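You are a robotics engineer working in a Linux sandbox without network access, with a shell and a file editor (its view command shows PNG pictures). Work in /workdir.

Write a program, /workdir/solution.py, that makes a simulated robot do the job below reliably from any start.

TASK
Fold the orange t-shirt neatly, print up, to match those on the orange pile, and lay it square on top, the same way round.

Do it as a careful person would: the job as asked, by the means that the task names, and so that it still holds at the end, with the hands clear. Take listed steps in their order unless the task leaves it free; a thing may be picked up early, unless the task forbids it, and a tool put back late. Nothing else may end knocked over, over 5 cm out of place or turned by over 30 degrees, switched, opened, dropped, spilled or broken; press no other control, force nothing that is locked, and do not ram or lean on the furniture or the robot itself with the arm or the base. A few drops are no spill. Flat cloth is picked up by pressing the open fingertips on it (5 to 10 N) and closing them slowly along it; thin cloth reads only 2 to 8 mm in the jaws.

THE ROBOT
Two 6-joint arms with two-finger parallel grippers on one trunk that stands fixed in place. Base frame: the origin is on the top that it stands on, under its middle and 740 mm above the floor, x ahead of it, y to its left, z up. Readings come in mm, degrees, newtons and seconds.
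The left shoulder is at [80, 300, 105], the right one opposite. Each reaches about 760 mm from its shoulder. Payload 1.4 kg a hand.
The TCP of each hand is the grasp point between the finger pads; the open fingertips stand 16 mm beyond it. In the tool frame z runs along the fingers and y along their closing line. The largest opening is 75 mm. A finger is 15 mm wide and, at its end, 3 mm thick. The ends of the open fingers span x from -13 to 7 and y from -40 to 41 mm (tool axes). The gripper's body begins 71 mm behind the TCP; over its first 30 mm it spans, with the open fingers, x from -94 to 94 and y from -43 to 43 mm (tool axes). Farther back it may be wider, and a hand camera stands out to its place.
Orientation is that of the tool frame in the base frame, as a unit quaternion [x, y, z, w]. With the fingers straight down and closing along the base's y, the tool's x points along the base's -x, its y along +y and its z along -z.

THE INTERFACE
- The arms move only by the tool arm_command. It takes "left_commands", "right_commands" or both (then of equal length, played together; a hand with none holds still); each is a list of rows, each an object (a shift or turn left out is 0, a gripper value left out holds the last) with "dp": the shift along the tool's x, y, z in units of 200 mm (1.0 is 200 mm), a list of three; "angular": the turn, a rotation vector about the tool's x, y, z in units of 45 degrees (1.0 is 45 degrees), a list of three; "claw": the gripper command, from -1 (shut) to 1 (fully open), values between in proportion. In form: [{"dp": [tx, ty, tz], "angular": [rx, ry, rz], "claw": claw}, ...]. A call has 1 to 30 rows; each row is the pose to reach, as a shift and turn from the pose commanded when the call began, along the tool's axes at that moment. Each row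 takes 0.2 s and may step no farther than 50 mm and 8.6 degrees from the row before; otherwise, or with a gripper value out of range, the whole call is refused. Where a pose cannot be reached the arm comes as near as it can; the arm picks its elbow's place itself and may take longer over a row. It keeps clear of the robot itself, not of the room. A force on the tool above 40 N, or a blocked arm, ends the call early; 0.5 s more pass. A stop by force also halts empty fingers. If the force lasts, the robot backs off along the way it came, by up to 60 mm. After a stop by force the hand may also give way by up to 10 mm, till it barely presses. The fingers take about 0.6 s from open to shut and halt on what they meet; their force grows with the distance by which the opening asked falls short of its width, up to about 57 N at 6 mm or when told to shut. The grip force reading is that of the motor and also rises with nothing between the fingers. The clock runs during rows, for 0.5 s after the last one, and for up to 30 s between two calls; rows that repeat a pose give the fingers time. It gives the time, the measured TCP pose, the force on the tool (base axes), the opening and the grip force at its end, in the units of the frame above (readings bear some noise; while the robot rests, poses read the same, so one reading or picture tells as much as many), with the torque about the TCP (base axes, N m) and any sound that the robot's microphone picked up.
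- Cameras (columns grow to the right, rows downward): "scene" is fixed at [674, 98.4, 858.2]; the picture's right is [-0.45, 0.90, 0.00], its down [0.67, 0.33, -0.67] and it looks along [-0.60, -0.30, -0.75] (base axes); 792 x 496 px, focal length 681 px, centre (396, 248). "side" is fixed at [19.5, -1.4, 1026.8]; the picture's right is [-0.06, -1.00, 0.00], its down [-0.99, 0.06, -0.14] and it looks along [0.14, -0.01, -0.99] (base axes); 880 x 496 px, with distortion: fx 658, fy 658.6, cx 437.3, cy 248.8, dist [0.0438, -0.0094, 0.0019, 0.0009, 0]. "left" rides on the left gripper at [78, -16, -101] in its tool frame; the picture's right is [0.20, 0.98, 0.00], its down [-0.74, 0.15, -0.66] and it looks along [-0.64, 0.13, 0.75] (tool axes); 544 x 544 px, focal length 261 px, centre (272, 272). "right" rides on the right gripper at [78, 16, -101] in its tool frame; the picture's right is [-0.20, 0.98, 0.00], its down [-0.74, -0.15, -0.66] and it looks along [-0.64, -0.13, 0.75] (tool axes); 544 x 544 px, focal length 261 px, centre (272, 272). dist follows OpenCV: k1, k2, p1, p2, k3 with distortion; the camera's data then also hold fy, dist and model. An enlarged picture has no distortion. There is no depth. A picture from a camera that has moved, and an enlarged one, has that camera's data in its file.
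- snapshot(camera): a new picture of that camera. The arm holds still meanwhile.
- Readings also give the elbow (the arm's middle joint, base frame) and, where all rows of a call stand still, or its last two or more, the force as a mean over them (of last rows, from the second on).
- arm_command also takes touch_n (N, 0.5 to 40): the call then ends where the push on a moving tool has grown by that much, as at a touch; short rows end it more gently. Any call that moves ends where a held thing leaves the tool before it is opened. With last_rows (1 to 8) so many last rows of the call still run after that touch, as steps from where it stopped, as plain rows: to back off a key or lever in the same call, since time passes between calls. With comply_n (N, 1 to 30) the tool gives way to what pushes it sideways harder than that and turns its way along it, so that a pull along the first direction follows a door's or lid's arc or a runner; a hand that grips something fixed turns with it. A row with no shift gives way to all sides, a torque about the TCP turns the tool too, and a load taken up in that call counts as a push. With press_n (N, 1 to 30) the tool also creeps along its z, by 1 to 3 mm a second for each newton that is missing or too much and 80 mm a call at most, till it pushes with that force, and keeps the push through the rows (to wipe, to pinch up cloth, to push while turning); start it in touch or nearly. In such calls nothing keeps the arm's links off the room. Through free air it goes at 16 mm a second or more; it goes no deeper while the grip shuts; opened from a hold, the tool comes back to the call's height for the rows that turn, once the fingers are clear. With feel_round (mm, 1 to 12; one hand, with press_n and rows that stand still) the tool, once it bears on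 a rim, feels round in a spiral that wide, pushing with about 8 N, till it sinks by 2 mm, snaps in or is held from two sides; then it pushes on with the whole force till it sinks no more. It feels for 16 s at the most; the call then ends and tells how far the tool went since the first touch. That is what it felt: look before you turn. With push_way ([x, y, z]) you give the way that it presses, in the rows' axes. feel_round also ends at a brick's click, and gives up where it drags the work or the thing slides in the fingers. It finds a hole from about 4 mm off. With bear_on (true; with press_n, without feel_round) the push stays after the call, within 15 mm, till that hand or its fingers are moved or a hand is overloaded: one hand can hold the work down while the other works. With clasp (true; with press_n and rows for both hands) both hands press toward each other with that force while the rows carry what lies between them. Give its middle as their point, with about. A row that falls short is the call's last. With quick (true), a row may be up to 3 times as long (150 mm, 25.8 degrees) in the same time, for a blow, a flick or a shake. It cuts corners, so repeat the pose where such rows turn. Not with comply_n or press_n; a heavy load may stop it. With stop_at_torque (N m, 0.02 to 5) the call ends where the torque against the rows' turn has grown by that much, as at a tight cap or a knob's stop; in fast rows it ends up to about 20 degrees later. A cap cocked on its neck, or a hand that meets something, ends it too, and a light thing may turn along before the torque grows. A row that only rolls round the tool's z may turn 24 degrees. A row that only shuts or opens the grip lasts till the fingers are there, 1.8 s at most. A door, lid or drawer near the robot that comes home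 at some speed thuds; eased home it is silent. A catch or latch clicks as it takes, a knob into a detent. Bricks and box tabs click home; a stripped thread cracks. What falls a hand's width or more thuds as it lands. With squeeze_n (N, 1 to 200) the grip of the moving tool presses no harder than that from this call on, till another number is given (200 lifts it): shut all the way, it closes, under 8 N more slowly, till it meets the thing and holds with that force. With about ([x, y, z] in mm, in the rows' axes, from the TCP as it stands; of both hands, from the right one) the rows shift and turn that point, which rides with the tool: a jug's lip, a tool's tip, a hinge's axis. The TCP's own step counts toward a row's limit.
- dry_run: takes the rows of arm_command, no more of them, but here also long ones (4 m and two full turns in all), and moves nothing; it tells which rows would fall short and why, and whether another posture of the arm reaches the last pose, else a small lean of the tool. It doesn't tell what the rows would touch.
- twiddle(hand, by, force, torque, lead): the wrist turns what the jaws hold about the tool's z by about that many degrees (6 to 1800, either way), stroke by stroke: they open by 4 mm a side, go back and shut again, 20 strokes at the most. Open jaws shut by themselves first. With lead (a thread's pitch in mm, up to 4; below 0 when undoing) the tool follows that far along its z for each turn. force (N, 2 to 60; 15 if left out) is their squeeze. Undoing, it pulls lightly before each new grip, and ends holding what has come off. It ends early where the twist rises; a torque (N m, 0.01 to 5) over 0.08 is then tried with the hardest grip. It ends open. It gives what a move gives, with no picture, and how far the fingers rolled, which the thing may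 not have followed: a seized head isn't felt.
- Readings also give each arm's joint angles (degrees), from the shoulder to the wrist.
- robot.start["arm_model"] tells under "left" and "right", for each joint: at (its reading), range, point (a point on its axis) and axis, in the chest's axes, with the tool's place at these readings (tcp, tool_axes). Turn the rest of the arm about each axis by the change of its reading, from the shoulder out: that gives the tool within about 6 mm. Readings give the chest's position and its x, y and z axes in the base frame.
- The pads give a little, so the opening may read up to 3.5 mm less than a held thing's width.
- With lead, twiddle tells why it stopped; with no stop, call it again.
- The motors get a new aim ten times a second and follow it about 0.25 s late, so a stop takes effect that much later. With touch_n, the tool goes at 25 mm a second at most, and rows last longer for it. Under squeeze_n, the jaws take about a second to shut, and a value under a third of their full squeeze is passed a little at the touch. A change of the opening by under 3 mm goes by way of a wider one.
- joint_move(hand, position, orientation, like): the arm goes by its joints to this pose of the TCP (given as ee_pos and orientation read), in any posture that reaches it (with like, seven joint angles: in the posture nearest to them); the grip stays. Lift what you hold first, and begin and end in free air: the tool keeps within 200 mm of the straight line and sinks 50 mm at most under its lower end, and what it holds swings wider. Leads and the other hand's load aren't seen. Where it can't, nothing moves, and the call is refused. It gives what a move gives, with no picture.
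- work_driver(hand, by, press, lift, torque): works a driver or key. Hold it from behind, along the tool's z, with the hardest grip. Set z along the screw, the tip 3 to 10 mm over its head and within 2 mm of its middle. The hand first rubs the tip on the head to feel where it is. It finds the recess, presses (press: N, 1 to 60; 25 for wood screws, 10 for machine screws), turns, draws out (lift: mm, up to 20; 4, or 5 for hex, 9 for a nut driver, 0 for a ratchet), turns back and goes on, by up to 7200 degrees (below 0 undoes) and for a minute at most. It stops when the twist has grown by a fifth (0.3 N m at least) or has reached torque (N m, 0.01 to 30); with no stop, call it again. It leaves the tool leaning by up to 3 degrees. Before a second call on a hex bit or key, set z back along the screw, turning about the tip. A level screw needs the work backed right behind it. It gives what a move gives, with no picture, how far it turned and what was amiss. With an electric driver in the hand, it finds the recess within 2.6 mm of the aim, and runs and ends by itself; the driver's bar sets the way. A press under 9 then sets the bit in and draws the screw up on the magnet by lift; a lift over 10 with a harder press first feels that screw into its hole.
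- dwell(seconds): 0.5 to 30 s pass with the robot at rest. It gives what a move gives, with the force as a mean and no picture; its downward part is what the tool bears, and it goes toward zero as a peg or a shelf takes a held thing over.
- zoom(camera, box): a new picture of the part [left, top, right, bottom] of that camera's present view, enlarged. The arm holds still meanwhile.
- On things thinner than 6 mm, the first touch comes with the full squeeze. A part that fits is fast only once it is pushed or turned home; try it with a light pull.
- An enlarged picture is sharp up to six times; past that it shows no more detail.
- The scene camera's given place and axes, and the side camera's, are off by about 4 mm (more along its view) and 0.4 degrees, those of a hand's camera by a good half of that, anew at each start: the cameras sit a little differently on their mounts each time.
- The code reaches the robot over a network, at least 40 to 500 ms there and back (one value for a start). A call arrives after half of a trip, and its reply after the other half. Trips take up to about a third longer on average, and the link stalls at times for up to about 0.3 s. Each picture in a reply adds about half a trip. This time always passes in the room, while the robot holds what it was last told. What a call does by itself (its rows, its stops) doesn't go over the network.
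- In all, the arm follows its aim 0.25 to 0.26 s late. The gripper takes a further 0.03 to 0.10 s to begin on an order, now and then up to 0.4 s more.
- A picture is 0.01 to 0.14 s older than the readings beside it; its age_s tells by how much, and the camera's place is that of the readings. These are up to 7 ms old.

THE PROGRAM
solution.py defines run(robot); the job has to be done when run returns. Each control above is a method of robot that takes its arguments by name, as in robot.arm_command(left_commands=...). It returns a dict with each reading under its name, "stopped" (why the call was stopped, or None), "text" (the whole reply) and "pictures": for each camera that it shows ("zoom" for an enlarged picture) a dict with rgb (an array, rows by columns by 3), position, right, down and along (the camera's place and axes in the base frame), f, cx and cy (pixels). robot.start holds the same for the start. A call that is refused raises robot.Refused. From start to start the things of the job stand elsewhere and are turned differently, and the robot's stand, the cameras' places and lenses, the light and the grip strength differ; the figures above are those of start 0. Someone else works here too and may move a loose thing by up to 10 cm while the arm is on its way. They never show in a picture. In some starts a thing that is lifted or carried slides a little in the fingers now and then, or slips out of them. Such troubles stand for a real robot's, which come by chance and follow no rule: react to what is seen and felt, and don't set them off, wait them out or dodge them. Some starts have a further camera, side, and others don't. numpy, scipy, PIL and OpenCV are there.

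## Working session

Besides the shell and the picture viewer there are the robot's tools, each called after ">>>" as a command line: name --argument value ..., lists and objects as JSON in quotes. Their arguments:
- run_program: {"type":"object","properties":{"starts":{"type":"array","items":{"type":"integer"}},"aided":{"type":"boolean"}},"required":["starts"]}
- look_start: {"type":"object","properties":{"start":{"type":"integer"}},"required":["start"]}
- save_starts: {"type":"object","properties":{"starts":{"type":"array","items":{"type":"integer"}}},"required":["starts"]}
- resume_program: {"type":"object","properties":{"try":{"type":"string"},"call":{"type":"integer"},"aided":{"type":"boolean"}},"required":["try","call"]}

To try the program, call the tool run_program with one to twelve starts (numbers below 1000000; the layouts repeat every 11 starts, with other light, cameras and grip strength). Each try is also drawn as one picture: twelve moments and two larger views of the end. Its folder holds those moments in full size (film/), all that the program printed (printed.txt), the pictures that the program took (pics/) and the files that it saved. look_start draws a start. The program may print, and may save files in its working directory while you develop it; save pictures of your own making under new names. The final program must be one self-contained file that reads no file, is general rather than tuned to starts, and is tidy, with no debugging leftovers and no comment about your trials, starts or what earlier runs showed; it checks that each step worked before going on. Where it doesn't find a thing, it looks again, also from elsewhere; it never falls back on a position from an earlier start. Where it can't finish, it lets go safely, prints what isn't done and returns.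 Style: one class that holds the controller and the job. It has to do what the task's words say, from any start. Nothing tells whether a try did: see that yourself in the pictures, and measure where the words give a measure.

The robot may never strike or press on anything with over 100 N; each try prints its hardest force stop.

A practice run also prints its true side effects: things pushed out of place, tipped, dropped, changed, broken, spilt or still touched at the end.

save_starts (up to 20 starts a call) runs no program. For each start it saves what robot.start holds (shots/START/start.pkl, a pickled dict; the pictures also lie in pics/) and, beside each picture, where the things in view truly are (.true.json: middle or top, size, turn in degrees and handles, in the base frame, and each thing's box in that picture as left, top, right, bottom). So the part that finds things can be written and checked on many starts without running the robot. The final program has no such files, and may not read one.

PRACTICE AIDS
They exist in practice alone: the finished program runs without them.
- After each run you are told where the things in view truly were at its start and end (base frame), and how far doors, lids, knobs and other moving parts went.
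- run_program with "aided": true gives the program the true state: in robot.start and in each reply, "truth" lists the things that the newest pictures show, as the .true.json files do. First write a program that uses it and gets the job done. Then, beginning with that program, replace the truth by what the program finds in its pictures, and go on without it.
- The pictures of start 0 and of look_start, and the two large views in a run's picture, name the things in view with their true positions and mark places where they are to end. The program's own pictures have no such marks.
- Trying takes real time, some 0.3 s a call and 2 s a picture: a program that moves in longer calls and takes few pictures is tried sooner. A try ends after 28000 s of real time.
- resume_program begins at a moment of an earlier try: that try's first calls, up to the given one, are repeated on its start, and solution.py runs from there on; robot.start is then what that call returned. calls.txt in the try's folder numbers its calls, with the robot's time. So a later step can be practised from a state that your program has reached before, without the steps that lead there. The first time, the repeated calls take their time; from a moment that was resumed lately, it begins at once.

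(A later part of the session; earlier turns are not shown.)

>>> run_program --starts '[0,1,2,3,4,5,6,7,8,9,10,11]' --aided true

```text
start 0: the program ran to its end; ended at 96 s after 52 calls; force stops 0; side effects: none; picture: runs/006_start0/film.png
truly, at the start (base frame, mm): orange t-shirt middle [146.0, 12.0, 30.0], its own corners (two of the hem, then the upper outer ends) [[224.0, -6.0, 2.0], [156.0, 41.0, 4.0], [154.0, 98.0, 1.0], [205.0, -75.0, 1.0]], the middle of its top edge [46.0, 32.0, 9.0], 18% lying open; folded orange t-shirt middle [205.0, 520.0, 31.0], turned 90.0 degrees; folded orange t-shirt middle [196.0, 516.0, 10.0], turned 88.0 degrees
truly, at the end (base frame, mm): orange t-shirt middle [252.0, 2.0, 15.0], its own corners (two of the hem, then the upper outer ends) [[390.0, -22.0, 2.0], [259.0, -242.0, 2.0], [365.0, -105.0, 6.0], [236.0, 194.0, 23.0]], the middle of its top edge [264.0, 145.0, 4.0], 35% lying open; folded orange t-shirt middle [205.0, 520.0, 31.0], turned 90.0 degrees; folded orange t-shirt middle [196.0, 516.0, 10.0], turned 88.0 degrees
, 55]] [262, 181, 2] 0.27
LEN 380.34464634065773
#39 hover real 687 clock 74.1 
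     r [386.5 -41.4  86.4] cmd [388. -35.  75.] ang [-0.6 -0.1 -0.9] [0.9, -0.3, 0.9] 44.8
      T [[241, 76, 11], [405, 9, 1], [293, -38, 6], [323, 317, 53]] [261, 186, 2] 0.27
#41 down real 699 clock 76.0 
     r [390.  -36.4  18.9] cmd [390. -30.  -3.] ang [-0.5 -0.3 -0.7] [3.3, 3.0, 10.3] 45.0
      T [[241, 76, 11], [405, 10, 1], [293, -38, 6], [323, 317, 53]] [261, 186, 2] 0.27
#43 shut real 723 clock 79.7 
     r [393.5 -34.3  18. ] cmd [390. -30.  -3.] ang [-0.1 -1.7 -0.6] [0.8, 2.0, 8.6] 4.0
      T [[240, 76, 11], [401, 7, 1], [297, -40, 5], [323, 317, 53]] [261, 186, 2] 0.26
PINCH right 0 r 426 yaw-az 69 w 4.0
#45 up real 735 clock 81.3 
     r [399.5 -26.   82.1] cmd [390. -30.  90.] ang [ 1.5 -1.9 -0.6] [-0.1, -0.6, -1.0] 3.8
      T [[243, 75, 12], [410, 5, 35], [306, -40, 6], [323, 317, 53]] [261, 187, 2] 0.26
#46 stretch real 754 clock 84.9 
     l [374.3 232.2 445.2] cmd [380. 240. 450.] ang [-2.4  1.7 -1.8] [-2.5, -1.9, -7.3] 4.8
     r [ 380.1 -227.8  438.8] cmd [ 380. -240.  450.] ang [-0.   2.5  3.8] [0.3, 4.7, -1.9] 3.6
      T [[405, -31, 244], [427, -227, 430], [360, -101, 208], [386, 221, 449]] [356, 152, 306] 0.16
W 480 460.0
#47 stretch real 760 clock 86.4 
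     l [379.5 242.9 444.1] cmd [380. 270. 450.] ang [-3.9  1.9 -5.7] [2.0, -8.3, 6.8] 4.8
     r [ 381.2 -244.2  441.8] cmd [ 380. -270.  450.] ang [2.6 2.2 5.9] [2.3, 7.9, 6.3] 3.6
      T [[412, -36, 257], [425, -241, 425], [359, -110, 225], [392, 230, 448]] [354, 140, 311] 0.17
W 540 487.1
#48 lay2 real 777 clock 90.6 
     l [217.6 235.4  52.9] cmd [220. 244.  50.] ang [-2.7  2.1 -0.5] [3.1, -3.4, 0.5] 4.8
     r [ 217.8 -237.4   52.5] cmd [ 220. -244.   50.] ang [2.2 1.7 1.1] [3.8, 3.5, 0.3] 3.6
      T [[390, -22, 2], [237, -249, 2], [364, -105, 6], [230, 227, 40]] [267, 148, 2] 0.33
#49 open real 783 clock 92.4 
     l [225.  240.2  49.2] cmd [220. 244.  50.] ang [-0.7 -0.5 -0.1] [3.4, -1.5, 1.9] 44.8
     r [ 225.1 -240.9   49.7] cmd [ 220. -244.   50.] ang [ 0.6 -0.5  0.4] [3.1, 1.4, 1.2] 45.0
      T [[390, -22, 2], [259, -242, 2], [365, -105, 6], [236, 194, 23]] [264, 145, 4] 0.35
#50 park real 786 clock 95.0 
     l [325.4 344.7 357.9] cmd [330. 345. 360.] ang [ 0.9  0.4 -0.7] [-1.6, -0.9, -4.0] 44.8
     r [ 326.8 -345.8  356.7] cmd [ 330. -345.  360.] ang [-0.9  0.9  0.5] [-2.0, 2.1, -3.4] 45.0
      T [[390, -22, 2], [259, -242, 2], [365, -105, 6], [236, 194, 23]] [264, 145, 4] 0.35

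start 1: the program ran to its end; ended at 109 s after 57 calls; force stops 0; side effects: none; picture: runs/006_start1/film.png
truly, at the start (base frame, mm): orange t-shirt middle [162.0, -102.0, 30.0], its own corners (two of the hem, then the upper outer ends) [[82.0, -91.0, 2.0], [154.0, -132.0, 4.0], [160.0, -189.0, 1.0], [96.0, -20.0, 1.0]], the middle of its top edge [263.0, -115.0, 9.0], 18% lying open; folded orange t-shirt middle [112.0, -540.0, 10.0], turned -63.0 degrees; folded orange t-shirt middle [106.0, -549.0, 31.0], turned -60.0 degrees
truly, at the end (base frame, mm): orange t-shirt middle [253.0, -17.0, 8.0], its own corners (two of the hem, then the upper outer ends) [[363.0, 24.0, 17.0], [218.0, 248.0, 2.0], [401.0, 91.0, 1.0], [197.0, -289.0, 21.0]], the middle of its top edge [368.0, -153.0, 2.0], 55% lying open; folded orange t-shirt middle [106.0, -549.0, 31.0], turned -60.0 degrees
-0.9 -0.6 -0.5] [0.0, -0.1, 3.0] 45.1
      T [[294, -37, 15], [388, 106, 2], [236, -23, 1], [269, -322, 67]] [277, -167, 2] 0.38

#47 shut real 687 clock 94.0 
     l [382.2 116.3  15.5] cmd [383. 113.  14.] ang [-1.2 -1.2 -0.4] [4.9, -0.9, 10.9] 3.5
      T [[294, -38, 15], [378, 114, 1], [236, -23, 1], [269, -322, 67]] [277, -167, 2] 0.37

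PINCH left 1 r 373 yaw-az 81 w 3.5
#49 up real 697 clock 95.3 
     l [384.3 115.5  62.6] cmd [383. 113.  90.] ang [-1.2 -1.  -0.4] [0.5, 1.1, -1.5] 3.5
      T [[295, -38, 15], [380, 113, 47], [236, -23, 1], [269, -322, 67]] [277, -167, 2] 0.37
#50 stretch real 722 clock 98.7 
     l [368.5 235.4 453.4] cmd [380. 240. 450.] ang [-1.9  1.5 -0.5] [-0.1, -1.9, -0.1] 3.5
     r [ 371.3 -247.1  459.7] cmd [ 380. -240.  450.] ang [ 1.1 -0.4 -0.5] [-2.4, -0.7, -4.1] 3.2
      T [[412, 4, 214], [373, 234, 427], [367, 68, 109], [358, -252, 436]] [397, -175, 229] 0.16
W 480 482.5
#51 stretch real 727 clock 99.6 
     l [374.9 261.9 452.8] cmd [380. 270. 450.] ang [-2.8  1.6 -0.9] [0.8, -3.6, -0.3] 3.5
     r [ 376.3 -266.4  448.9] cmd [ 380. -270.  450.] ang [2.  2.2 0.7] [2.7, 3.9, 4.5] 3.2
      T [[407, 14, 236], [380, 261, 426], [361, 84, 123], [362, -272, 425]] [390, -164, 227] 0.16
W 540 528.3
#52 stretch real 733 clock 100.6 
     l [375.4 270.5 453.4] cmd [380. 290. 450.] ang [-4.4  0.6 -2.6] [1.7, -5.1, 2.8] 3.7
     r [ 373.9 -282.8  454.3] cmd [ 380. -290.  450.] ang [2.5 0.1 1.9] [-1.9, 4.2, -4.6] 3.5
      T [[418, 10, 256], [381, 269, 427], [364, 76, 138], [360, -291, 431]] [385, -168, 241] 0.16
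W 580 553.3
#53 lay2 real 753 clock 104.7 
     l [211.6 260.8  60.3] cmd [220. 277.  50.] ang [-2.2  1.7 -0.8] [2.7, -1.2, 0.2] 3.7
     r [ 204.2 -279.9   63.2] cmd [ 220. -277.   50.] ang [0.6 3.1 0.3] [1.9, -0.3, 0.3] 3.2
      T [[362, 25, 17], [201, 264, 44], [401, 91, 1], [175, -292, 57]] [365, -151, 2] 0.48
#54 open real 760 clock 105.9 
     l [220.3 259.3  58.1] cmd [220. 277.  50.] ang [-2.6 -0.8 -0.5] [4.0, -0.9, 1.8] 45.3
     r [ 212.1 -279.5   60.9] cmd [ 220. -277.   50.] ang [0.7 0.7 0. ] [3.8, -0.2, 1.5] 44.6
      T [[363, 24, 17], [218, 248, 2], [401, 91, 1], [198, -289, 20]] [368, -153, 2] 0.55
#55 park real 764 clock 108.6 
     l [322.7 334.3 364.4] cmd [330. 345. 360.] ang [-1.2 -0.4 -1.8] [-1.4, -1.9, -5.1] 45.3
     r [ 321.9 -351.8  370. ] cmd [ 330. -345.  360.] ang [-1.3 -0.2  0.3] [-2.2, 2.6, -7.0] 44.6
      T [[363, 24, 17], [218, 248, 2], [401, 91, 1], [197, -289, 21]] [368, -153, 2] 0.55

start 2: the program ran to its end; ended at 91 s after 52 calls; force stops 0; side effects: none; picture: runs/006_start2/film.png
truly, at the start (base frame, mm): orange t-shirt middle [183.0, -132.0, 30.0], its own corners (two of the hem, then the upper outer ends) [[120.0, -82.0, 2.0], [161.0, -153.0, 4.0], [137.0, -205.0, 1.0], [168.0, -28.0, 1.0]], the middle of its top edge [264.0, -194.0, 9.0], 18% lying open; folded orange t-shirt middle [134.0, -554.0, 10.0], turned -89.0 degrees; folded orange t-shirt middle [123.0, -561.0, 31.0], turned -87.0 degrees
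truly, at the end (base frame, mm): orange t-shirt middle [260.0, -37.0, 8.0], its own corners (two of the hem, then the upper outer ends) [[458.0, 76.0, 7.0], [199.0, 247.0, 3.0], [349.0, 0.0, 1.0], [340.0, -262.0, 1.0]], the middle of its top edge [238.0, -224.0, 2.0], 55% lying open; folded orange t-shirt middle [123.0, -561.0, 31.0], turned -87.0 degrees
, 1]] [307, -280, 18] 0.33
LEN 438.792547794513
#39 hover real 529 clock 68.4 
     l [255.4 104.1  83.4] cmd [259. 101.  75.] ang [0.3 0.6 0.6] [0.1, 0.3, 1.9] 45.2
      T [[308, 56, 2], [252, 124, 12], [291, -132, 1], [306, -267, 1]] [307, -283, 19] 0.34
#41 down real 537 clock 69.9 
     l [258.6 100.3  18.5] cmd [261.  99.   7.] ang [-0.   0.2  0.4] [-0.9, -1.2, 7.3] 44.8
      T [[308, 55, 2], [254, 117, 12], [291, -132, 1], [306, -267, 1]] [307, -283, 19] 0.34
#43 shut real 584 clock 77.1 
     l [261.9 100.6  18.3] cmd [261.  99.   7.] ang [ 0.1 -0.6  0.3] [0.4, -1.1, 7.2] 3.0
      T [[308, 55, 2], [253, 120, 6], [291, -132, 1], [306, -267, 1]] [307, -283, 19] 0.32
PINCH left 0 r 284 yaw-az -23 w 3.0
#45 up real 594 clock 78.2 
     l [271.8  92.8  84.8] cmd [261.  99.  90.] ang [-1.4 -1.8  0. ] [-0.2, -0.5, -0.3] 2.7
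      T [[308, 55, 2], [261, 109, 71], [291, -132, 1], [306, -267, 1]] [307, -283, 19] 0.31
#46 stretch real 616 clock 81.0 
     l [370.6 236.5 445.3] cmd [380. 240. 450.] ang [ 0.5  1.5 -2. ] [-1.7, -0.4, -3.9] 2.7
     r [ 375.2 -240.1  442.2] cmd [ 380. -240.  450.] ang [1.5 2.5 0.3] [-1.1, -1.7, -4.3] 4.2
      T [[399, 70, 179], [363, 232, 428], [360, -27, 222], [419, -272, 327]] [404, -225, 404] 0.16
W 480 476.6
#47 stretch real 621 clock 82.0 
     l [377.7 258.6 446.4] cmd [380. 270. 450.] ang [-1.8  1.7 -2.1] [1.5, -4.3, 6.3] 2.7
     r [ 381.2 -259.   441.9] cmd [ 380. -270.  450.] ang [2.3 2.3 1.9] [2.2, 4.3, 4.1] 4.2
      T [[407, 68, 200], [371, 255, 428], [379, -9, 249], [423, -271, 322]] [408, -228, 404] 0.15
W 540 517.6
#48 lay2 real 647 clock 86.1 
     l [215.  259.7  52.5] cmd [220. 259.  50.] ang [-0.9  2.6 -0.5] [2.6, -1.9, -0.7] 2.7
     r [ 213.4 -257.5   55. ] cmd [ 220. -259.   50.] ang [0.7 2.5 0.3] [2.4, 0.9, 0.4] 4.2
      T [[457, 76, 7], [194, 265, 40], [349, 0, 1], [339, -263, 1]] [240, -227, 2] 0.46
#49 open real 657 clock 87.6 
     l [219.7 256.7  51.2] cmd [220. 259.  50.] ang [-1.9  1.4 -0.2] [0.0, 0.0, -0.1] 45.2
     r [ 221.5 -257.8   52.3] cmd [ 220. -259.   50.] ang [ 0.2  0.2 -0.1] [2.7, -1.0, 0.1] 44.8
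      T [[458, 76, 7], [201, 246, 2], [349, 0, 1], [340, -262, 1]] [239, -223, 1] 0.5
#50 park real 668 clock 90.3 
     l [324.  345.5 355.3] cmd [330. 345. 360.] ang [ 0.3  1.1 -0.6] [-1.2, -0.5, -2.3] 45.2
     r [ 326.4 -346.8  359.1] cmd [ 330. -345.  360.] ang [-0.6  0.4  0.7] [-1.6, 2.0, -7.2] 44.8
      T [[458, 76, 7], [199, 247, 3], [349, 0, 1], [340, -262, 1]] [238, -224, 2] 0.55

start 3: the program ran to its end; ended at 105 s after 55 calls; force stops 0; side effects: none; picture: runs/006_start3/film.png
truly, at the start (base frame, mm): orange t-shirt middle [195.0, -38.0, 30.0], its own corners (two of the hem, then the upper outer ends) [[123.0, -3.0, 2.0], [179.0, -64.0, 4.0], [167.0, -120.0, 1.0], [158.0, 60.0, 1.0]], the middle of its top edge [288.0, -81.0, 9.0], 17% lying open; folded orange t-shirt middle [202.0, -584.0, 10.0], turned -105.0 degrees; folded orange t-shirt middle [192.0, -582.0, 31.0], turned -103.0 degrees
truly, at the end (base frame, mm): orange t-shirt middle [239.0, -93.0, 26.0], its own corners (two of the hem, then the upper outer ends) [[214.0, -105.0, 9.0], [306.0, -187.0, 10.0], [323.0, -146.0, 4.0], [249.0, 30.0, 14.0]], the middle of its top edge [240.0, -62.0, 1.0], 22% lying open
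3] [-0.7, 0.7, -0.2] 2.9
      T [[340, -58, 177], [298, -14, 438], [378, 22, 95], [234, 130, 8]] [300, -7, 4] 0.16
LEN 160.23008456591415
#42 hover real 603 clock 79.5 
     l [228.2 114.1  85.1] cmd [238. 105.  75.] ang [0.  0.9 0. ] [0.9, 0.3, 2.1] 45.1
      T [[337, -65, 174], [299, -15, 437], [379, 1, 90], [234, 127, 7]] [296, -17, 4] 0.17
#44 down real 614 clock 81.3 
     l [242.7  99.2  25.5] cmd [245.  98.  14.] ang [-1.6 -0.5  0.3] [0.2, -0.8, 3.5] 45.1
      T [[361, -73, 176], [304, -18, 427], [390, 6, 84], [241, 110, 8]] [292, -24, 2] 0.16
#45 press real 623 clock 82.9 
     l [243.6  97.4  18.6] cmd [245.  98.  14.] ang [-2.  -1.1  0.2] [-1.0, -0.1, 4.5] 45.1
      T [[359, -70, 171], [305, -18, 424], [393, 4, 81], [241, 111, 5]] [292, -24, 2] 0.16

#47 shut real 692 clock 95.1 
     l [242.5  97.5  17.8] cmd [245.  98.  14.] ang [-2.1 -0.7  0.2] [0.5, -1.4, 9.4] 2.9
      T [[347, -75, 171], [305, -18, 424], [396, -4, 81], [243, 113, 6]] [292, -24, 2] 0.15

PINCH left 1 r 274 yaw-az -0 w 2.9
#49 up real 703 clock 96.7 
     l [245.   96.4  72. ] cmd [245.  98.  90.] ang [-1.6 -0.5  0.2] [0.3, -0.3, -1.1] 2.6
      T [[337, -77, 171], [305, -18, 423], [385, -1, 77], [246, 112, 59]] [292, -25, 2] 0.16
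#50 stretch real 712 clock 97.8 
     l [257.9 109.6 112.1] cmd [380. 240. 450.] ang [ 23.6  57.  -23. ] [0.9, -0.9, -1.4] 2.6
     r [282.5 -32.1 435.7] cmd [ 380. -240.  450.] ang [ 5.2  7.2 34.5] [2.8, 1.7, 2.9] 2.9
      T [[347, -66, 167], [305, -19, 421], [381, 28, 75], [257, 123, 99]] [292, -24, 7] 0.16
W 480 141.7
#51 lay2 real 726 clock 99.7 
     l [231.1   6.3  29.4] cmd [220.  71.  50.] ang [-15.   -1.6 -17.1] [0.6, -0.1, 1.8] 2.6
     r [278.4  90.8 429.3] cmd [220. -71.  50.] ang [ 47.4 -45.8  24.8] [-0.6, -2.3, -2.4] 2.9
      T [[283, -81, 233], [300, 101, 416], [342, -72, 124], [234, 21, 13]] [239, -52, 24] 0.15
#52 open real 741 clock 100.9 
     l [234.5  -4.8  28.9] cmd [220.  71.  50.] ang [-17.3  -2.9 -15.8] [1.2, 0.1, 2.6] 45.4
     r [279.2  95.6 441.9] cmd [220. -71.  50.] ang [ 50.2 -47.4  23.8] [0.0, -2.2, -1.6] 44.8
      T [[214, -105, 9], [306, -187, 11], [324, -145, 4], [233, 12, 15]] [240, -62, 1] 0.22
#53 park real 751 clock 103.7 
     l [406.7 307.7 234.2] cmd [330. 345. 360.] ang [-17.3   1.4 -15.7] [0.9, -1.2, -2.6] 45.4
     r [ 380.6 -307.3  498.6] cmd [ 330. -345.  360.] ang [ 50.4 -47.4  24. ] [1.3, 1.4, 3.3] 44.8
      T [[214, -105, 9], [306, -187, 10], [323, -146, 4], [249, 30, 14]] [240, -62, 1] 0.22

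start 4: the program ran to its end; ended at 115 s after 52 calls; force stops 0; side effects: none; picture: runs/006_start4/film.png
truly, at the start (base frame, mm): orange t-shirt middle [198.0, 67.0, 30.0], its own corners (two of the hem, then the upper outer ends) [[278.0, 77.0, 2.0], [198.0, 98.0, 4.0], [178.0, 151.0, 1.0], [282.0, 4.0, 1.0]], the middle of its top edge [97.0, 53.0, 9.0], 17% lying open; folded orange t-shirt middle [271.0, 509.0, 31.0], turned 92.0 degrees; folded orange t-shirt middle [263.0, 504.0, 10.0], turned 89.0 degrees; flash card pack middle [319.0, -685.0, 9.0], turned 97.0 degrees
truly, at the end (base frame, mm): orange t-shirt middle [286.0, 5.0, 9.0], its own corners (two of the hem, then the upper outer ends) [[474.0, -122.0, 2.0], [429.0, 186.0, 11.0], [192.0, 223.0, 15.0], [215.0, -268.0, 9.0]], the middle of its top edge [242.0, -13.0, 2.0], 62% lying open; folded orange t-shirt middle [271.0, 509.0, 31.0], turned 92.0 degrees; folded orange t-shirt middle [263.0, 504.0, 10.0], turned 89.0 degrees
477
#39 hover real 691 clock 84.9 
     r [ 260.6 -106.3   83.8] cmd [ 265. -103.   75.] ang [-0.4  0.6 -1. ] [0.7, -0.7, 1.6] 45.1
      T [[221, -36, 2], [282, 119, 2], [320, 318, 57], [263, -119, 10]] [297, 120, 10] 0.32
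#41 down real 712 clock 87.0 
     r [ 265.1 -101.    19.3] cmd [ 268. -101.    6.] ang [ 0.1  0.1 -0.7] [-0.5, -0.1, 8.5] 45.1
      T [[221, -36, 2], [282, 119, 2], [320, 318, 57], [263, -117, 9]] [297, 120, 10] 0.32
#43 shut real 788 clock 99.1 
     r [ 263.8 -100.8   18.7] cmd [ 268. -101.    6.] ang [ 0.3  0.4 -0.6] [-0.5, -0.2, 8.2] 4.0
      T [[225, -40, 2], [282, 119, 2], [319, 318, 56], [269, -120, 12]] [297, 120, 10] 0.31
PINCH right 0 r 288 yaw-az 23 w 4.0
#45 up real 799 clock 100.9 
     r [267.4 -98.9  83.1] cmd [ 268. -101.   90.] ang [ 0.1  0.5 -0.4] [-1.0, 0.9, -2.1] 4.0
      T [[223, -39, 2], [282, 120, 2], [319, 318, 56], [273, -116, 75]] [297, 120, 10] 0.3
#46 stretch real 816 clock 103.9 
     l [375.  237.1 442.8] cmd [380. 240. 450.] ang [-1.5  2.3 -0.3] [-1.0, 0.8, -4.4] 3.0
     r [ 368.3 -232.5  445.4] cmd [ 380. -240.  450.] ang [-0.4  1.8  2.8] [-2.9, 1.5, -5.0] 4.0
      T [[381, -118, 129], [388, 209, 162], [385, 230, 450], [371, -233, 423]] [386, 12, 338] 0.12
W 480 469.6
#47 stretch real 823 clock 105.1 
     l [381.  250.7 441.2] cmd [380. 270. 450.] ang [-2.8  2.4 -2.7] [0.9, -5.2, -1.5] 3.0
     r [ 379.2 -253.5  441.2] cmd [ 380. -270.  450.] ang [2.4 2.5 2.7] [2.6, 5.3, 6.5] 4.2
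      T [[405, -124, 136], [399, 200, 162], [391, 241, 449], [382, -253, 418]] [377, 4, 350] 0.13
W 540 504.2
#48 lay2 real 843 clock 109.3 
     l [216.7 250.6  54. ] cmd [220. 252.  50.] ang [-1.2  2.3 -0.1] [2.5, -1.4, 0.4] 3.0
     r [ 213.5 -246.2   53.4] cmd [ 220. -252.   50.] ang [1.2 2.4 1.2] [2.6, 2.6, 0.3] 4.0
      T [[472, -121, 2], [430, 186, 11], [227, 242, 42], [212, -255, 44]] [242, -5, 2] 0.52
#49 open real 848 clock 111.2 
     l [224.8 251.8  51. ] cmd [220. 252.  50.] ang [-0.6 -0.2  0.1] [2.2, 0.0, 0.2] 44.5
     r [ 222.1 -247.1   50.4] cmd [ 220. -252.   50.] ang [ 0.5 -0.1  0.8] [4.1, 0.0, 0.7] 45.4
      T [[474, -122, 2], [429, 186, 11], [192, 223, 15], [215, -268, 9]] [242, -13, 2] 0.62
#50 park real 850 clock 113.9 
     l [323.6 339.8 356.1] cmd [330. 345. 360.] ang [ 0.2  0.9 -1.5] [-2.4, -1.1, -5.1] 44.5
     r [ 325.5 -344.2  360.9] cmd [ 330. -345.  360.] ang [-0.6  0.5  1.5] [-1.8, 1.6, -4.6] 45.4
      T [[474, -122, 2], [429, 186, 11], [192, 223, 15], [215, -268, 9]] [242, -13, 2] 0.62

start 5: the program crashed; ended at 23 s after 17 calls; force stops 1, the hardest at 44 N; side effects: club tee is still touched; picture: runs/006_start5/film.png
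truly, at the start (base frame, mm): orange t-shirt middle [221.0, -67.0, 30.0], its own corners (two of the hem, then the upper outer ends) [[142.0, -79.0, 2.0], [222.0, -98.0, 4.0], [244.0, -150.0, 1.0], [135.0, -7.0, 1.0]], the middle of its top edge [322.0, -50.0, 9.0], 18% lying open; folded orange t-shirt middle [193.0, -545.0, 10.0], turned -62.0 degrees; folded orange t-shirt middle [187.0, -554.0, 31.0], turned -59.0 degrees
truly, at the end (base frame, mm): orange t-shirt middle [310.0, 13.0, 476.0], its own corners (two of the hem, then the upper outer ends) [[401.0, -16.0, 445.0], [349.0, -16.0, 473.0], [382.0, 36.0, 332.0], [291.0, 2.0, 438.0]], the middle of its top edge [285.0, 38.0, 381.0], 11% lying open
6] cmd [239.  -3.  14.] ang [1.3 0.1 0.7] [0.6, -1.6, 8.6] 44.8
      T [[140, -79, 2], [221, -100, 3], [245, -152, 1], [136, -5, 1]] [323, -51, 12] 0.18

#9 shut real 57 clock 11.7 
     l [241.2  -0.3  21.9] cmd [239.  -3.  14.] ang [ 0.3 -1.3  0.6] [1.0, -2.5, 8.7] 4.2
      T [[137, -77, 2], [221, -104, 3], [247, -155, 1], [151, 11, 1]] [325, -50, 11] 0.18

PINCH left 1 r 351 yaw-az -59 w 4.2
#11 up real 69 clock 12.8 
     l [243.6  -6.1  70.8] cmd [239.  -3.  90.] ang [-0.3 -1.   0.5] [0.5, 0.3, -1.9] 3.8
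      T [[137, -77, 2], [219, -105, 6], [246, -155, 1], [164, 4, 1]] [327, -53, 13] 0.17
#12 lay real 125 clock 17.4 
     l [281.7  -9.3 565.7] cmd [ 277. -104.  509.] ang [-0.3 -8.8  7.7] [0.8, -0.1, 0.4] 3.8
     r [ 328.4 -341.8  355.2] cmd [ 330. -345.  360.] ang [ 0.8  1.1 -0. ] [-0.1, 1.5, -3.0] 45.1
      T [[394, -90, 532], [338, -79, 548], [382, -95, 414], [287, -59, 501]] [291, -29, 442] 0.12
#13 lay real 142 clock 18.6 
     l [293.4  37.4 509.6] cmd [310. 320.  60.] ang [-31.2 -72.  -41.6] [-0.6, -1.1, -1.3] 3.8
     r [ 328.4 -341.8  355.3] cmd [ 330. -345.  360.] ang [ 0.8  1.1 -0. ] [-0.1, 1.4, -3.2] 45.1
      T [[406, -20, 444], [354, -21, 472], [384, 40, 332], [295, -2, 438]] [284, 33, 383] 0.11
LEN 402.4474127137607
#16 hover real 198 clock 22.6 stopped in row 15 (right hand): the force on the tool passed its limit at 44 N (the readings are from after the stop); the commanded pose is now the measured one
     r [577.8  97.5 185.4] cmd [641. 202.  75.] ang [-14.2  22.9 -10.1] [2.9, 2.1, 0.6] 45.1
      T [[402, -17, 446], [349, -16, 473], [382, 36, 332], [291, 2, 438]] [285, 38, 381] 0.11
Traceback (most recent call last):
  File "solution.py", line 189, in run
    if pinch(x,o,g,np.degrees(np.arctan2(v[1],v[0]))+90,mode): break
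       ~~~~~^^^^^^^^^^^^^^^^^^^^^^^^^^^^^^^^^^^^^^^^^^^^^^^^^
  File "solution.py", line 165, in pinch
    x.go('down',{h:dict(p=[*xy,14])})
    ~~~~^^^^^^^^^^^^^^^^^^^^^^^^^^^^^
  File "solution.py", line 77, in go
    ps=[pose(h,v[:3],v[3],v[4]) for v in np.linspace(st[h],en[h],m+1)]
        ~~~~^^^^^^^^^^^^^^^^^^^
  File "solution.py", line 32, in pose
    raise ValueError(f'unreachable {h} {p} {yaw}')
ValueError: unreachable right [644.65366374 208.1988068   69.91666667] 33.37731274168846

start 6: the program ran to its end; ended at 93 s after 52 calls; force stops 0; side effects: none; picture: runs/006_start6/film.png
truly, at the start (base frame, mm): orange t-shirt middle [213.0, -55.0, 30.0], its own corners (two of the hem, then the upper outer ends) [[132.0, -50.0, 2.0], [207.0, -85.0, 4.0], [218.0, -141.0, 1.0], [141.0, 22.0, 1.0]], the middle of its top edge [315.0, -59.0, 9.0], 18% lying open; folded orange t-shirt middle [217.0, -523.0, 10.0], turned -77.0 degrees; folded orange t-shirt middle [207.0, -536.0, 31.0], turned -74.0 degrees
truly, at the end (base frame, mm): orange t-shirt middle [266.0, -17.0, 14.0], its own corners (two of the hem, then the upper outer ends) [[231.0, 253.0, 2.0], [413.0, 118.0, 16.0], [252.0, -62.0, 1.0], [349.0, -37.0, 1.0]], the middle of its top edge [234.0, -231.0, 7.0], 38% lying open; folded orange t-shirt middle [207.0, -536.0, 31.0], turned -74.0 degrees; folded orange t-shirt middle [217.0, -523.0, 10.0], turned -77.0 degrees
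103209445
#39 hover real 548 clock 75.0 
     l [285.1 111.1  83.8] cmd [292. 110.  75.] ang [-0.1  0.7  0.7] [0.0, -0.6, 1.7] 45.4
      T [[297, 117, 2], [395, 91, 2], [272, -177, 11], [280, -143, 1]] [309, -315, 50] 0.32
#41 down real 558 clock 76.6 
     l [294.  106.3  16.6] cmd [296. 110.   6.] ang [-0.8 -0.1  0.3] [0.5, -1.9, 5.5] 45.4
      T [[297, 117, 2], [395, 91, 2], [272, -177, 11], [280, -143, 1]] [309, -315, 50] 0.32
#43 shut real 576 clock 79.2 
     l [297.7 108.5  16.2] cmd [296. 110.   6.] ang [-0.2 -1.   0.2] [-0.3, -0.4, 5.5] 3.8
      T [[297, 113, 3], [396, 91, 2], [272, -177, 11], [280, -143, 1]] [309, -316, 50] 0.31
PINCH left 0 r 303 yaw-az -1 w 3.8
#45 up real 588 clock 80.5 
     l [299.5 107.2  81.4] cmd [296. 110.  90.] ang [-0.2 -0.8  0. ] [-0.5, 0.0, -3.0] 3.8
      T [[299, 111, 67], [387, 96, 9], [271, -178, 11], [279, -144, 1]] [309, -316, 50] 0.29
#46 stretch real 613 clock 83.5 
     l [371.3 230.6 444. ] cmd [380. 240. 450.] ang [-0.8  2.  -2. ] [-3.0, -2.9, -7.9] 3.7
     r [ 373.7 -236.7  448. ] cmd [ 380. -240.  450.] ang [1.7 1.4 1.1] [-2.4, 0.6, -7.2] 3.7
      T [[377, 227, 431], [437, 146, 323], [360, -68, 319], [376, -51, 257]] [390, -230, 428] 0.18
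W 480 467.29999999999995
#47 stretch real 621 clock 84.4 
     l [380.  247.8 439.8] cmd [380. 270. 450.] ang [-2.6  2.6 -4.1] [2.9, -7.4, 6.3] 3.8
     r [ 379.9 -248.9  446.4] cmd [ 380. -270.  450.] ang [3.5 1.8 3.7] [2.6, 7.4, 5.8] 3.7
      T [[386, 244, 427], [443, 136, 337], [368, -79, 314], [384, -44, 270]] [397, -241, 426] 0.18
W 540 496.70000000000005
#48 lay2 real 654 clock 88.5 
     l [215.  241.8  54.6] cmd [220. 248.  50.] ang [-1.7  2.2 -1.2] [3.7, -3.2, -0.3] 3.7
     r [ 215.9 -243.6   53.6] cmd [ 220. -248.   50.] ang [2.1 2.4 0.4] [3.2, 3.9, -0.4] 3.6
      T [[214, 241, 42], [416, 115, 17], [251, -63, 1], [348, -37, 1]] [217, -245, 35] 0.34
#49 open real 663 clock 89.6 
     l [223.2 243.2  52.3] cmd [220. 248.  50.] ang [-0.8 -0.4 -0.4] [3.9, -1.3, 1.7] 44.8
     r [ 223.6 -247.    50.4] cmd [ 220. -248.   50.] ang [0.7 0.  0.3] [4.7, 0.8, 2.0] 44.6
      T [[231, 253, 2], [413, 118, 16], [252, -62, 1], [349, -37, 1]] [234, -231, 7] 0.38
#50 park real 666 clock 92.3 
     l [325.  345.6 354.8] cmd [330. 345. 360.] ang [ 0.5  1.1 -0.6] [-2.9, -1.2, -5.8] 44.8
     r [ 326.8 -342.2  357.2] cmd [ 330. -345.  360.] ang [-0.   0.8  1.1] [-3.2, 1.3, -7.4] 44.6
      T [[231, 253, 2], [413, 118, 16], [252, -62, 1], [349, -37, 1]] [234, -231, 7] 0.38

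start 7: the program crashed; ended at 31 s after 28 calls; force stops 0; side effects: club tee is still touched; picture: runs/006_start7/film.png
truly, at the start (base frame, mm): orange t-shirt middle [207.0, -116.0, 30.0], its own corners (two of the hem, then the upper outer ends) [[134.0, -82.0, 2.0], [191.0, -142.0, 4.0], [180.0, -198.0, 1.0], [169.0, -19.0, 1.0]], the middle of its top edge [301.0, -158.0, 9.0], 18% lying open; folded orange t-shirt middle [248.0, -518.0, 10.0], turned -93.0 degrees; folded orange t-shirt middle [240.0, -520.0, 31.0], turned -91.0 degrees
truly, at the end (base frame, mm): orange t-shirt middle [307.0, -78.0, 283.0], its own corners (two of the hem, then the upper outer ends) [[219.0, -113.0, 151.0], [284.0, -103.0, 234.0], [312.0, -154.0, 161.0], [320.0, -5.0, 297.0]], the middle of its top edge [375.0, -53.0, 263.0], 11% lying open
over real 144 clock 20.1 
     l [ 439.2 -170.5   81.2] cmd [ 440. -174.   75.] ang [-0.   0.5  0.6] [-7.2, 9.4, -3.9] 45.0
      T [[206, -107, 156], [275, -109, 238], [283, -162, 166], [312, -37, 287]] [352, -103, 262] 0.1
#18 down real 156 clock 21.4 
     l [ 441.6 -174.4   28.7] cmd [ 441. -177.   14.] ang [-0.6 -0.2  0.7] [-2.1, 2.7, 5.6] 45.0
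      T [[210, -109, 154], [278, -105, 236], [291, -165, 165], [315, -27, 288]] [348, -97, 260] 0.1
#19 press real 167 clock 22.9 
     l [ 443.1 -176.1   28.5] cmd [ 441. -177.   14.] ang [-0.6 -0.2  0.7] [-9.3, 12.1, 2.6] 45.0
      T [[209, -110, 155], [277, -107, 236], [288, -166, 166], [316, -27, 288]] [349, -98, 260] 0.1

#21 shut real 186 clock 25.3 
     l [ 451.9 -178.3   26.6] cmd [ 441. -177.   14.] ang [-0.3 -1.6  1. ] [-6.2, 7.3, 4.8] 0.0
      T [[208, -114, 155], [277, -106, 236], [289, -165, 166], [320, -19, 290]] [351, -94, 259] 0.1

PINCH left 1 r 610 yaw-az 10 w 0.0
#23 up real 197 clock 26.6 
     l [ 450.7 -180.5   58.4] cmd [ 441. -177.   90.] ang [1.8 0.8 0.6] [6.2, -6.7, 1.6] 0.0
      T [[209, -114, 155], [277, -104, 235], [293, -164, 164], [321, -15, 307]] [344, -92, 263] 0.1
#24 park real 223 clock 29.2 
     l [361.8 196.1 295. ] cmd [330. 345. 360.] ang [ -7.1  16.8 -15.4] [3.8, -2.2, 6.4] 45.2
      T [[220, -114, 151], [285, -104, 234], [313, -158, 162], [320, -5, 296]] [376, -54, 264] 0.11
LEN 195.59575660018803
#27 hover real 236 clock 31.2 
     l [320.7  45.6 244.6] cmd [ 425. -186.   75.] ang [ 4.1 24.8 19.6] [-7.4, 4.5, -6.9] 45.2
      T [[218, -112, 151], [284, -103, 234], [311, -154, 161], [320, -5, 297]] [375, -53, 263] 0.11
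Traceback (most recent call last):
  File "solution.py", line 189, in run
    if pinch(x,o,g,np.degrees(np.arctan2(v[1],v[0]))+90,mode): break
       ~~~~~^^^^^^^^^^^^^^^^^^^^^^^^^^^^^^^^^^^^^^^^^^^^^^^^^
  File "solution.py", line 165, in pinch
    x.go('down',{h:dict(p=[*xy,14])})
    ~~~~^^^^^^^^^^^^^^^^^^^^^^^^^^^^^
  File "solution.py", line 77, in go
    ps=[pose(h,v[:3],v[3],v[4]) for v in np.linspace(st[h],en[h],m+1)]
        ~~~~^^^^^^^^^^^^^^^^^^^
  File "solution.py", line 32, in pose
    raise ValueError(f'unreachable {h} {p} {yaw}')
ValueError: unreachable left [ 494.68780672 -340.90977823   16.54166667] -42.984687989247846

start 8: the program ran to its end; ended at 95 s after 51 calls; force stops 0; side effects: none; picture: runs/006_start8/film.png
truly, at the start (base frame, mm): orange t-shirt middle [135.0, -49.0, 30.0], its own corners (two of the hem, then the upper outer ends) [[72.0, 1.0, 2.0], [113.0, -70.0, 4.0], [89.0, -122.0, 1.0], [120.0, 55.0, 1.0]], the middle of its top edge [216.0, -111.0, 9.0], 18% lying open; folded orange t-shirt middle [186.0, -492.0, 10.0], turned -76.0 degrees; folded orange t-shirt middle [176.0, -505.0, 31.0], turned -73.0 degrees
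truly, at the end (base frame, mm): orange t-shirt middle [269.0, 15.0, 17.0], its own corners (two of the hem, then the upper outer ends) [[215.0, 188.0, 17.0], [230.0, 215.0, 10.0], [362.0, -109.0, 1.0], [381.0, -18.0, 1.0]], the middle of its top edge [242.0, -215.0, 4.0], 31% lying open; folded orange t-shirt middle [176.0, -505.0, 31.0], turned -73.0 degrees; folded orange t-shirt middle [186.0, -492.0, 10.0], turned -76.0 degrees
 33, 164]] [302, 52, 415] 0.1
#36 lay real 536 clock 74.4 
     l [331.5 344.7 355.9] cmd [330. 345. 360.] ang [0.1 0.8 0.1] [0.0, -1.4, -3.1] 44.8
     r [ 303.4 -314.7   66.9] cmd [ 310. -320.   60.] ang [ 0.5  1.4 -0.6] [0.4, -0.1, 1.2] 2.7
      T [[287, 69, 15], [305, 92, 8], [318, -173, 3], [287, -136, 5]] [308, -316, 43] 0.29
LEN 444.1131049631388
#39 hover real 557 clock 78.2 
     l [270.5 115.4  83.2] cmd [274. 111.  75.] ang [0.9 0.2 0.9] [0.8, -0.2, 0.8] 44.8
      T [[287, 69, 15], [305, 93, 7], [319, -175, 3], [287, -137, 5]] [316, -318, 41] 0.3
#41 down real 566 clock 79.7 
     l [274.7 109.3  21. ] cmd [276. 108.   6.] ang [ 0.3 -0.1  0.7] [-0.3, 0.5, 7.5] 44.8
      T [[288, 69, 14], [305, 92, 3], [319, -175, 3], [287, -137, 5]] [316, -318, 40] 0.3
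#43 shut real 590 clock 82.5 
     l [281.1 109.2  21. ] cmd [276. 108.   6.] ang [ 0.6 -1.9  0.5] [0.8, -0.9, 10.2] 4.6
      T [[302, 65, 13], [299, 88, 3], [319, -175, 3], [287, -137, 5]] [316, -318, 40] 0.28
PINCH left 0 r 289 yaw-az -30 w 4.6
#45 up real 602 clock 83.6 
     l [284.7 103.4  79.6] cmd [276. 108.  90.] ang [-0.4 -1.5  0.4] [0.5, 0.7, -0.6] 4.6
      T [[289, 66, 32], [303, 91, 43], [319, -175, 3], [287, -137, 5]] [316, -318, 40] 0.27
#46 stretch real 633 clock 86.6 
     l [373.5 227.7 442.5] cmd [380. 240. 450.] ang [ 0.3  1.9 -4. ] [-0.2, -5.4, 2.0] 4.2
     r [ 374.7 -231.1  446.9] cmd [ 380. -240.  450.] ang [2.2 1.3 1.8] [-1.8, 2.3, -6.5] 2.7
      T [[395, 192, 434], [402, 219, 442], [416, -107, 285], [420, -6, 285]] [395, -225, 434] 0.19
W 480 458.79999999999995
#47 lay2 real 672 clock 90.7 
     l [215.3 228.8  53.6] cmd [220. 229.  50.] ang [-0.2  2.7 -1.5] [4.1, -1.4, 0.2] 4.2
     r [ 214.8 -226.8   52.8] cmd [ 220. -229.   50.] ang [0.9 2.3 0.9] [2.8, 2.1, -0.9] 2.7
      T [[217, 187, 18], [226, 213, 8], [365, -112, 1], [381, -19, 1]] [220, -227, 27] 0.28
#48 open real 681 clock 91.9 
     l [221.1 227.   50.4] cmd [220. 229.  50.] ang [-0.4  0.6 -0.6] [5.0, -1.6, 0.6] 45.2
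     r [ 220.8 -226.9   49.6] cmd [ 220. -229.   50.] ang [0.5 0.1 0.5] [4.4, 0.5, 0.3] 44.5
      T [[216, 187, 17], [229, 215, 10], [362, -109, 1], [381, -18, 1]] [242, -215, 4] 0.3
#49 park real 691 clock 94.5 
     l [326.8 344.8 357.4] cmd [330. 345. 360.] ang [ 0.4  0.7 -0.1] [-1.5, -2.6, -5.3] 45.2
     r [ 326.7 -344.6  358.2] cmd [ 330. -345.  360.] ang [-0.8  0.5  0.7] [-2.1, 0.9, -5.6] 44.5
      T [[215, 188, 17], [230, 215, 10], [362, -109, 1], [381, -18, 1]] [242, -215, 4] 0.31

start 9: the program crashed; ended at 95 s after 89 calls; force stops 6, the hardest at 57 N; side effects: none; picture: runs/006_start9/film.png
truly, at the start (base frame, mm): orange t-shirt middle [231.0, -126.0, 30.0], its own corners (two of the hem, then the upper outer ends) [[152.0, -138.0, 2.0], [232.0, -157.0, 4.0], [254.0, -209.0, 1.0], [145.0, -66.0, 1.0]], the middle of its top edge [332.0, -109.0, 9.0], 18% lying open; folded orange t-shirt middle [121.0, -565.0, 10.0], turned -113.0 degrees; folded orange t-shirt middle [111.0, -567.0, 31.0], turned -110.0 degrees
truly, at the end (base frame, mm): orange t-shirt middle [461.0, -47.0, 27.0], its own corners (two of the hem, then the upper outer ends) [[414.0, 0.0, 6.0], [338.0, 64.0, 2.0], [475.0, -98.0, 1.0], [506.0, -15.0, 15.0]], the middle of its top edge [515.0, -35.0, 23.0], 24% lying open; folded orange t-shirt middle [111.0, -567.0, 31.0], turned -110.0 degrees; folded orange t-shirt middle [121.0, -565.0, 10.0], turned -113.0 degrees; teal cloth middle [166.0, -1020.0, 17.0], its own corners [[150.0, -912.0, 2.0], [272.0, -1029.0, 2.0], [185.0, -1049.0, 60.0], [58.0, -994.0, 17.0]], 28% lying open; yellow eraser middle [-24.0, -965.0, 15.0], turned -84.0 degrees
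1 up real 368 clock 85.0 
     r [554.7 -59.  185.3] cmd [591.  43.  90.] ang [-8.7 -6.8 15.4] [0.4, -0.4, -3.9] 0.0
      T [[414, 0, 6], [338, 64, 2], [475, -98, 1], [506, -15, 15]] [515, -35, 23] 0.24
#82 park real 369 clock 87.6 
     r [ 378.  -376.   385.5] cmd [ 330. -345.  360.] ang [ -6.9 -10.8  14.2] [1.7, 0.2, 7.0] 44.8
      T [[414, 0, 6], [338, 64, 2], [475, -98, 1], [506, -15, 15]] [515, -35, 23] 0.24
#83 open real 370 clock 88.4 
     l [ 89.1 140.4  49. ] cmd [310. 320.  60.] ang [-1.4 52.8 45.7] [-0.1, 0.8, 0.7] 44.8
      T [[414, 0, 6], [338, 64, 2], [475, -98, 1], [506, -15, 15]] [515, -35, 23] 0.24
#84 lay real 372 clock 90.1 
     l [146.8 171.7  96.5] cmd [330. 345. 360.] ang [-28.2  89.5  45. ] [-4.4, -1.0, -0.8] 44.8
     r [ 340.8 -265.8  367.5] cmd [282.  32. 433.] ang [-21.3  -5.1 -21.7] [2.1, 0.7, 5.1] 44.8
      T [[414, 0, 6], [338, 64, 2], [475, -98, 1], [506, -15, 15]] [515, -35, 23] 0.24
#85 lay real 373 clock 93.1 
     l [144.9 173.4  98.4] cmd [330. 345. 360.] ang [-27.3  90.2  44.9] [-4.2, -0.6, -1.3] 44.8
     r [ 231.7 -713.7  146.8] cmd [ 310. -320.   60.] ang [-21.9  -2.3 -20.8] [-4.2, 6.2, -4.5] 44.8
      T [[414, 0, 6], [338, 64, 2], [475, -98, 1], [506, -15, 15]] [515, -35, 23] 0.24
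LEN 805.070543492929
#88 hover real 376 clock 95.1 stopped in row 5 (left hand): the force on the tool passed its limit at 40 N (the readings are from after the stop); the commanded pose is now the measured one
     l [150.7 107.7  55.9] cmd [534.  13.  75.] ang [ 33.4  79.1 141. ] [1.3, -2.1, 1.5] 44.8
      T [[414, 0, 6], [338, 64, 2], [475, -98, 1], [506, -15, 15]] [515, -35, 23] 0.24
Traceback (most recent call last):
  File "solution.py", line 189, in run
    if pinch(x,o,g,np.degrees(np.arctan2(v[1],v[0]))+90,mode): break
       ~~~~~^^^^^^^^^^^^^^^^^^^^^^^^^^^^^^^^^^^^^^^^^^^^^^^^^
  File "solution.py", line 165, in pinch
    x.go('down',{h:dict(p=[*xy,14])})
    ~~~~^^^^^^^^^^^^^^^^^^^^^^^^^^^^^
  File "solution.py", line 77, in go
    ps=[pose(h,v[:3],v[3],v[4]) for v in np.linspace(st[h],en[h],m+1)]
        ~~~~^^^^^^^^^^^^^^^^^^^
  File "solution.py", line 32, in pose
    raise ValueError(f'unreachable {h} {p} {yaw}')
ValueError: unreachable left [756.81397557 -41.90730738  24.16666667] -111.13832270235554

start 10: the program ran to its end; ended at 92 s after 52 calls; force stops 0; side effects: none; picture: runs/006_start10/film.png
truly, at the start (base frame, mm): orange t-shirt middle [189.0, -148.0, 30.0], its own corners (two of the hem, then the upper outer ends) [[115.0, -117.0, 2.0], [174.0, -175.0, 4.0], [165.0, -232.0, 1.0], [147.0, -52.0, 1.0]], the middle of its top edge [284.0, -187.0, 9.0], 18% lying open; folded orange t-shirt middle [186.0, -527.0, 10.0], turned -62.0 degrees; folded orange t-shirt middle [180.0, -536.0, 31.0], turned -60.0 degrees
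truly, at the end (base frame, mm): orange t-shirt middle [294.0, -4.0, 11.0], its own corners (two of the hem, then the upper outer ends) [[474.0, -157.0, 2.0], [445.0, 144.0, 5.0], [224.0, 237.0, 14.0], [228.0, -246.0, 3.0]], the middle of its top edge [247.0, 4.0, 2.0], 53% lying open; folded orange t-shirt middle [180.0, -536.0, 31.0], turned -60.0 degrees; folded orange t-shirt middle [186.0, -527.0, 10.0], turned -62.0 degrees
5, 47]] [287, -95, 20] 0.3
LEN 451.7169135642366
#39 hover real 656 clock 74.2 
     l [321.3 122.5  83.4] cmd [324. 118.  75.] ang [0.8 0.3 0.9] [-0.3, -0.4, 1.6] 45.2
      T [[398, -40, 3], [318, 14, 2], [317, 122, 15], [320, -316, 45]] [288, -96, 20] 0.3
#41 down real 668 clock 75.8 
     l [327.1 116.7  16.2] cmd [326. 115.   4.] ang [ 0.3 -0.3  0.9] [0.3, 0.6, 6.5] 45.2
      T [[398, -40, 3], [318, 14, 2], [314, 120, 9], [320, -316, 45]] [287, -96, 20] 0.3
#43 shut real 686 clock 78.3 
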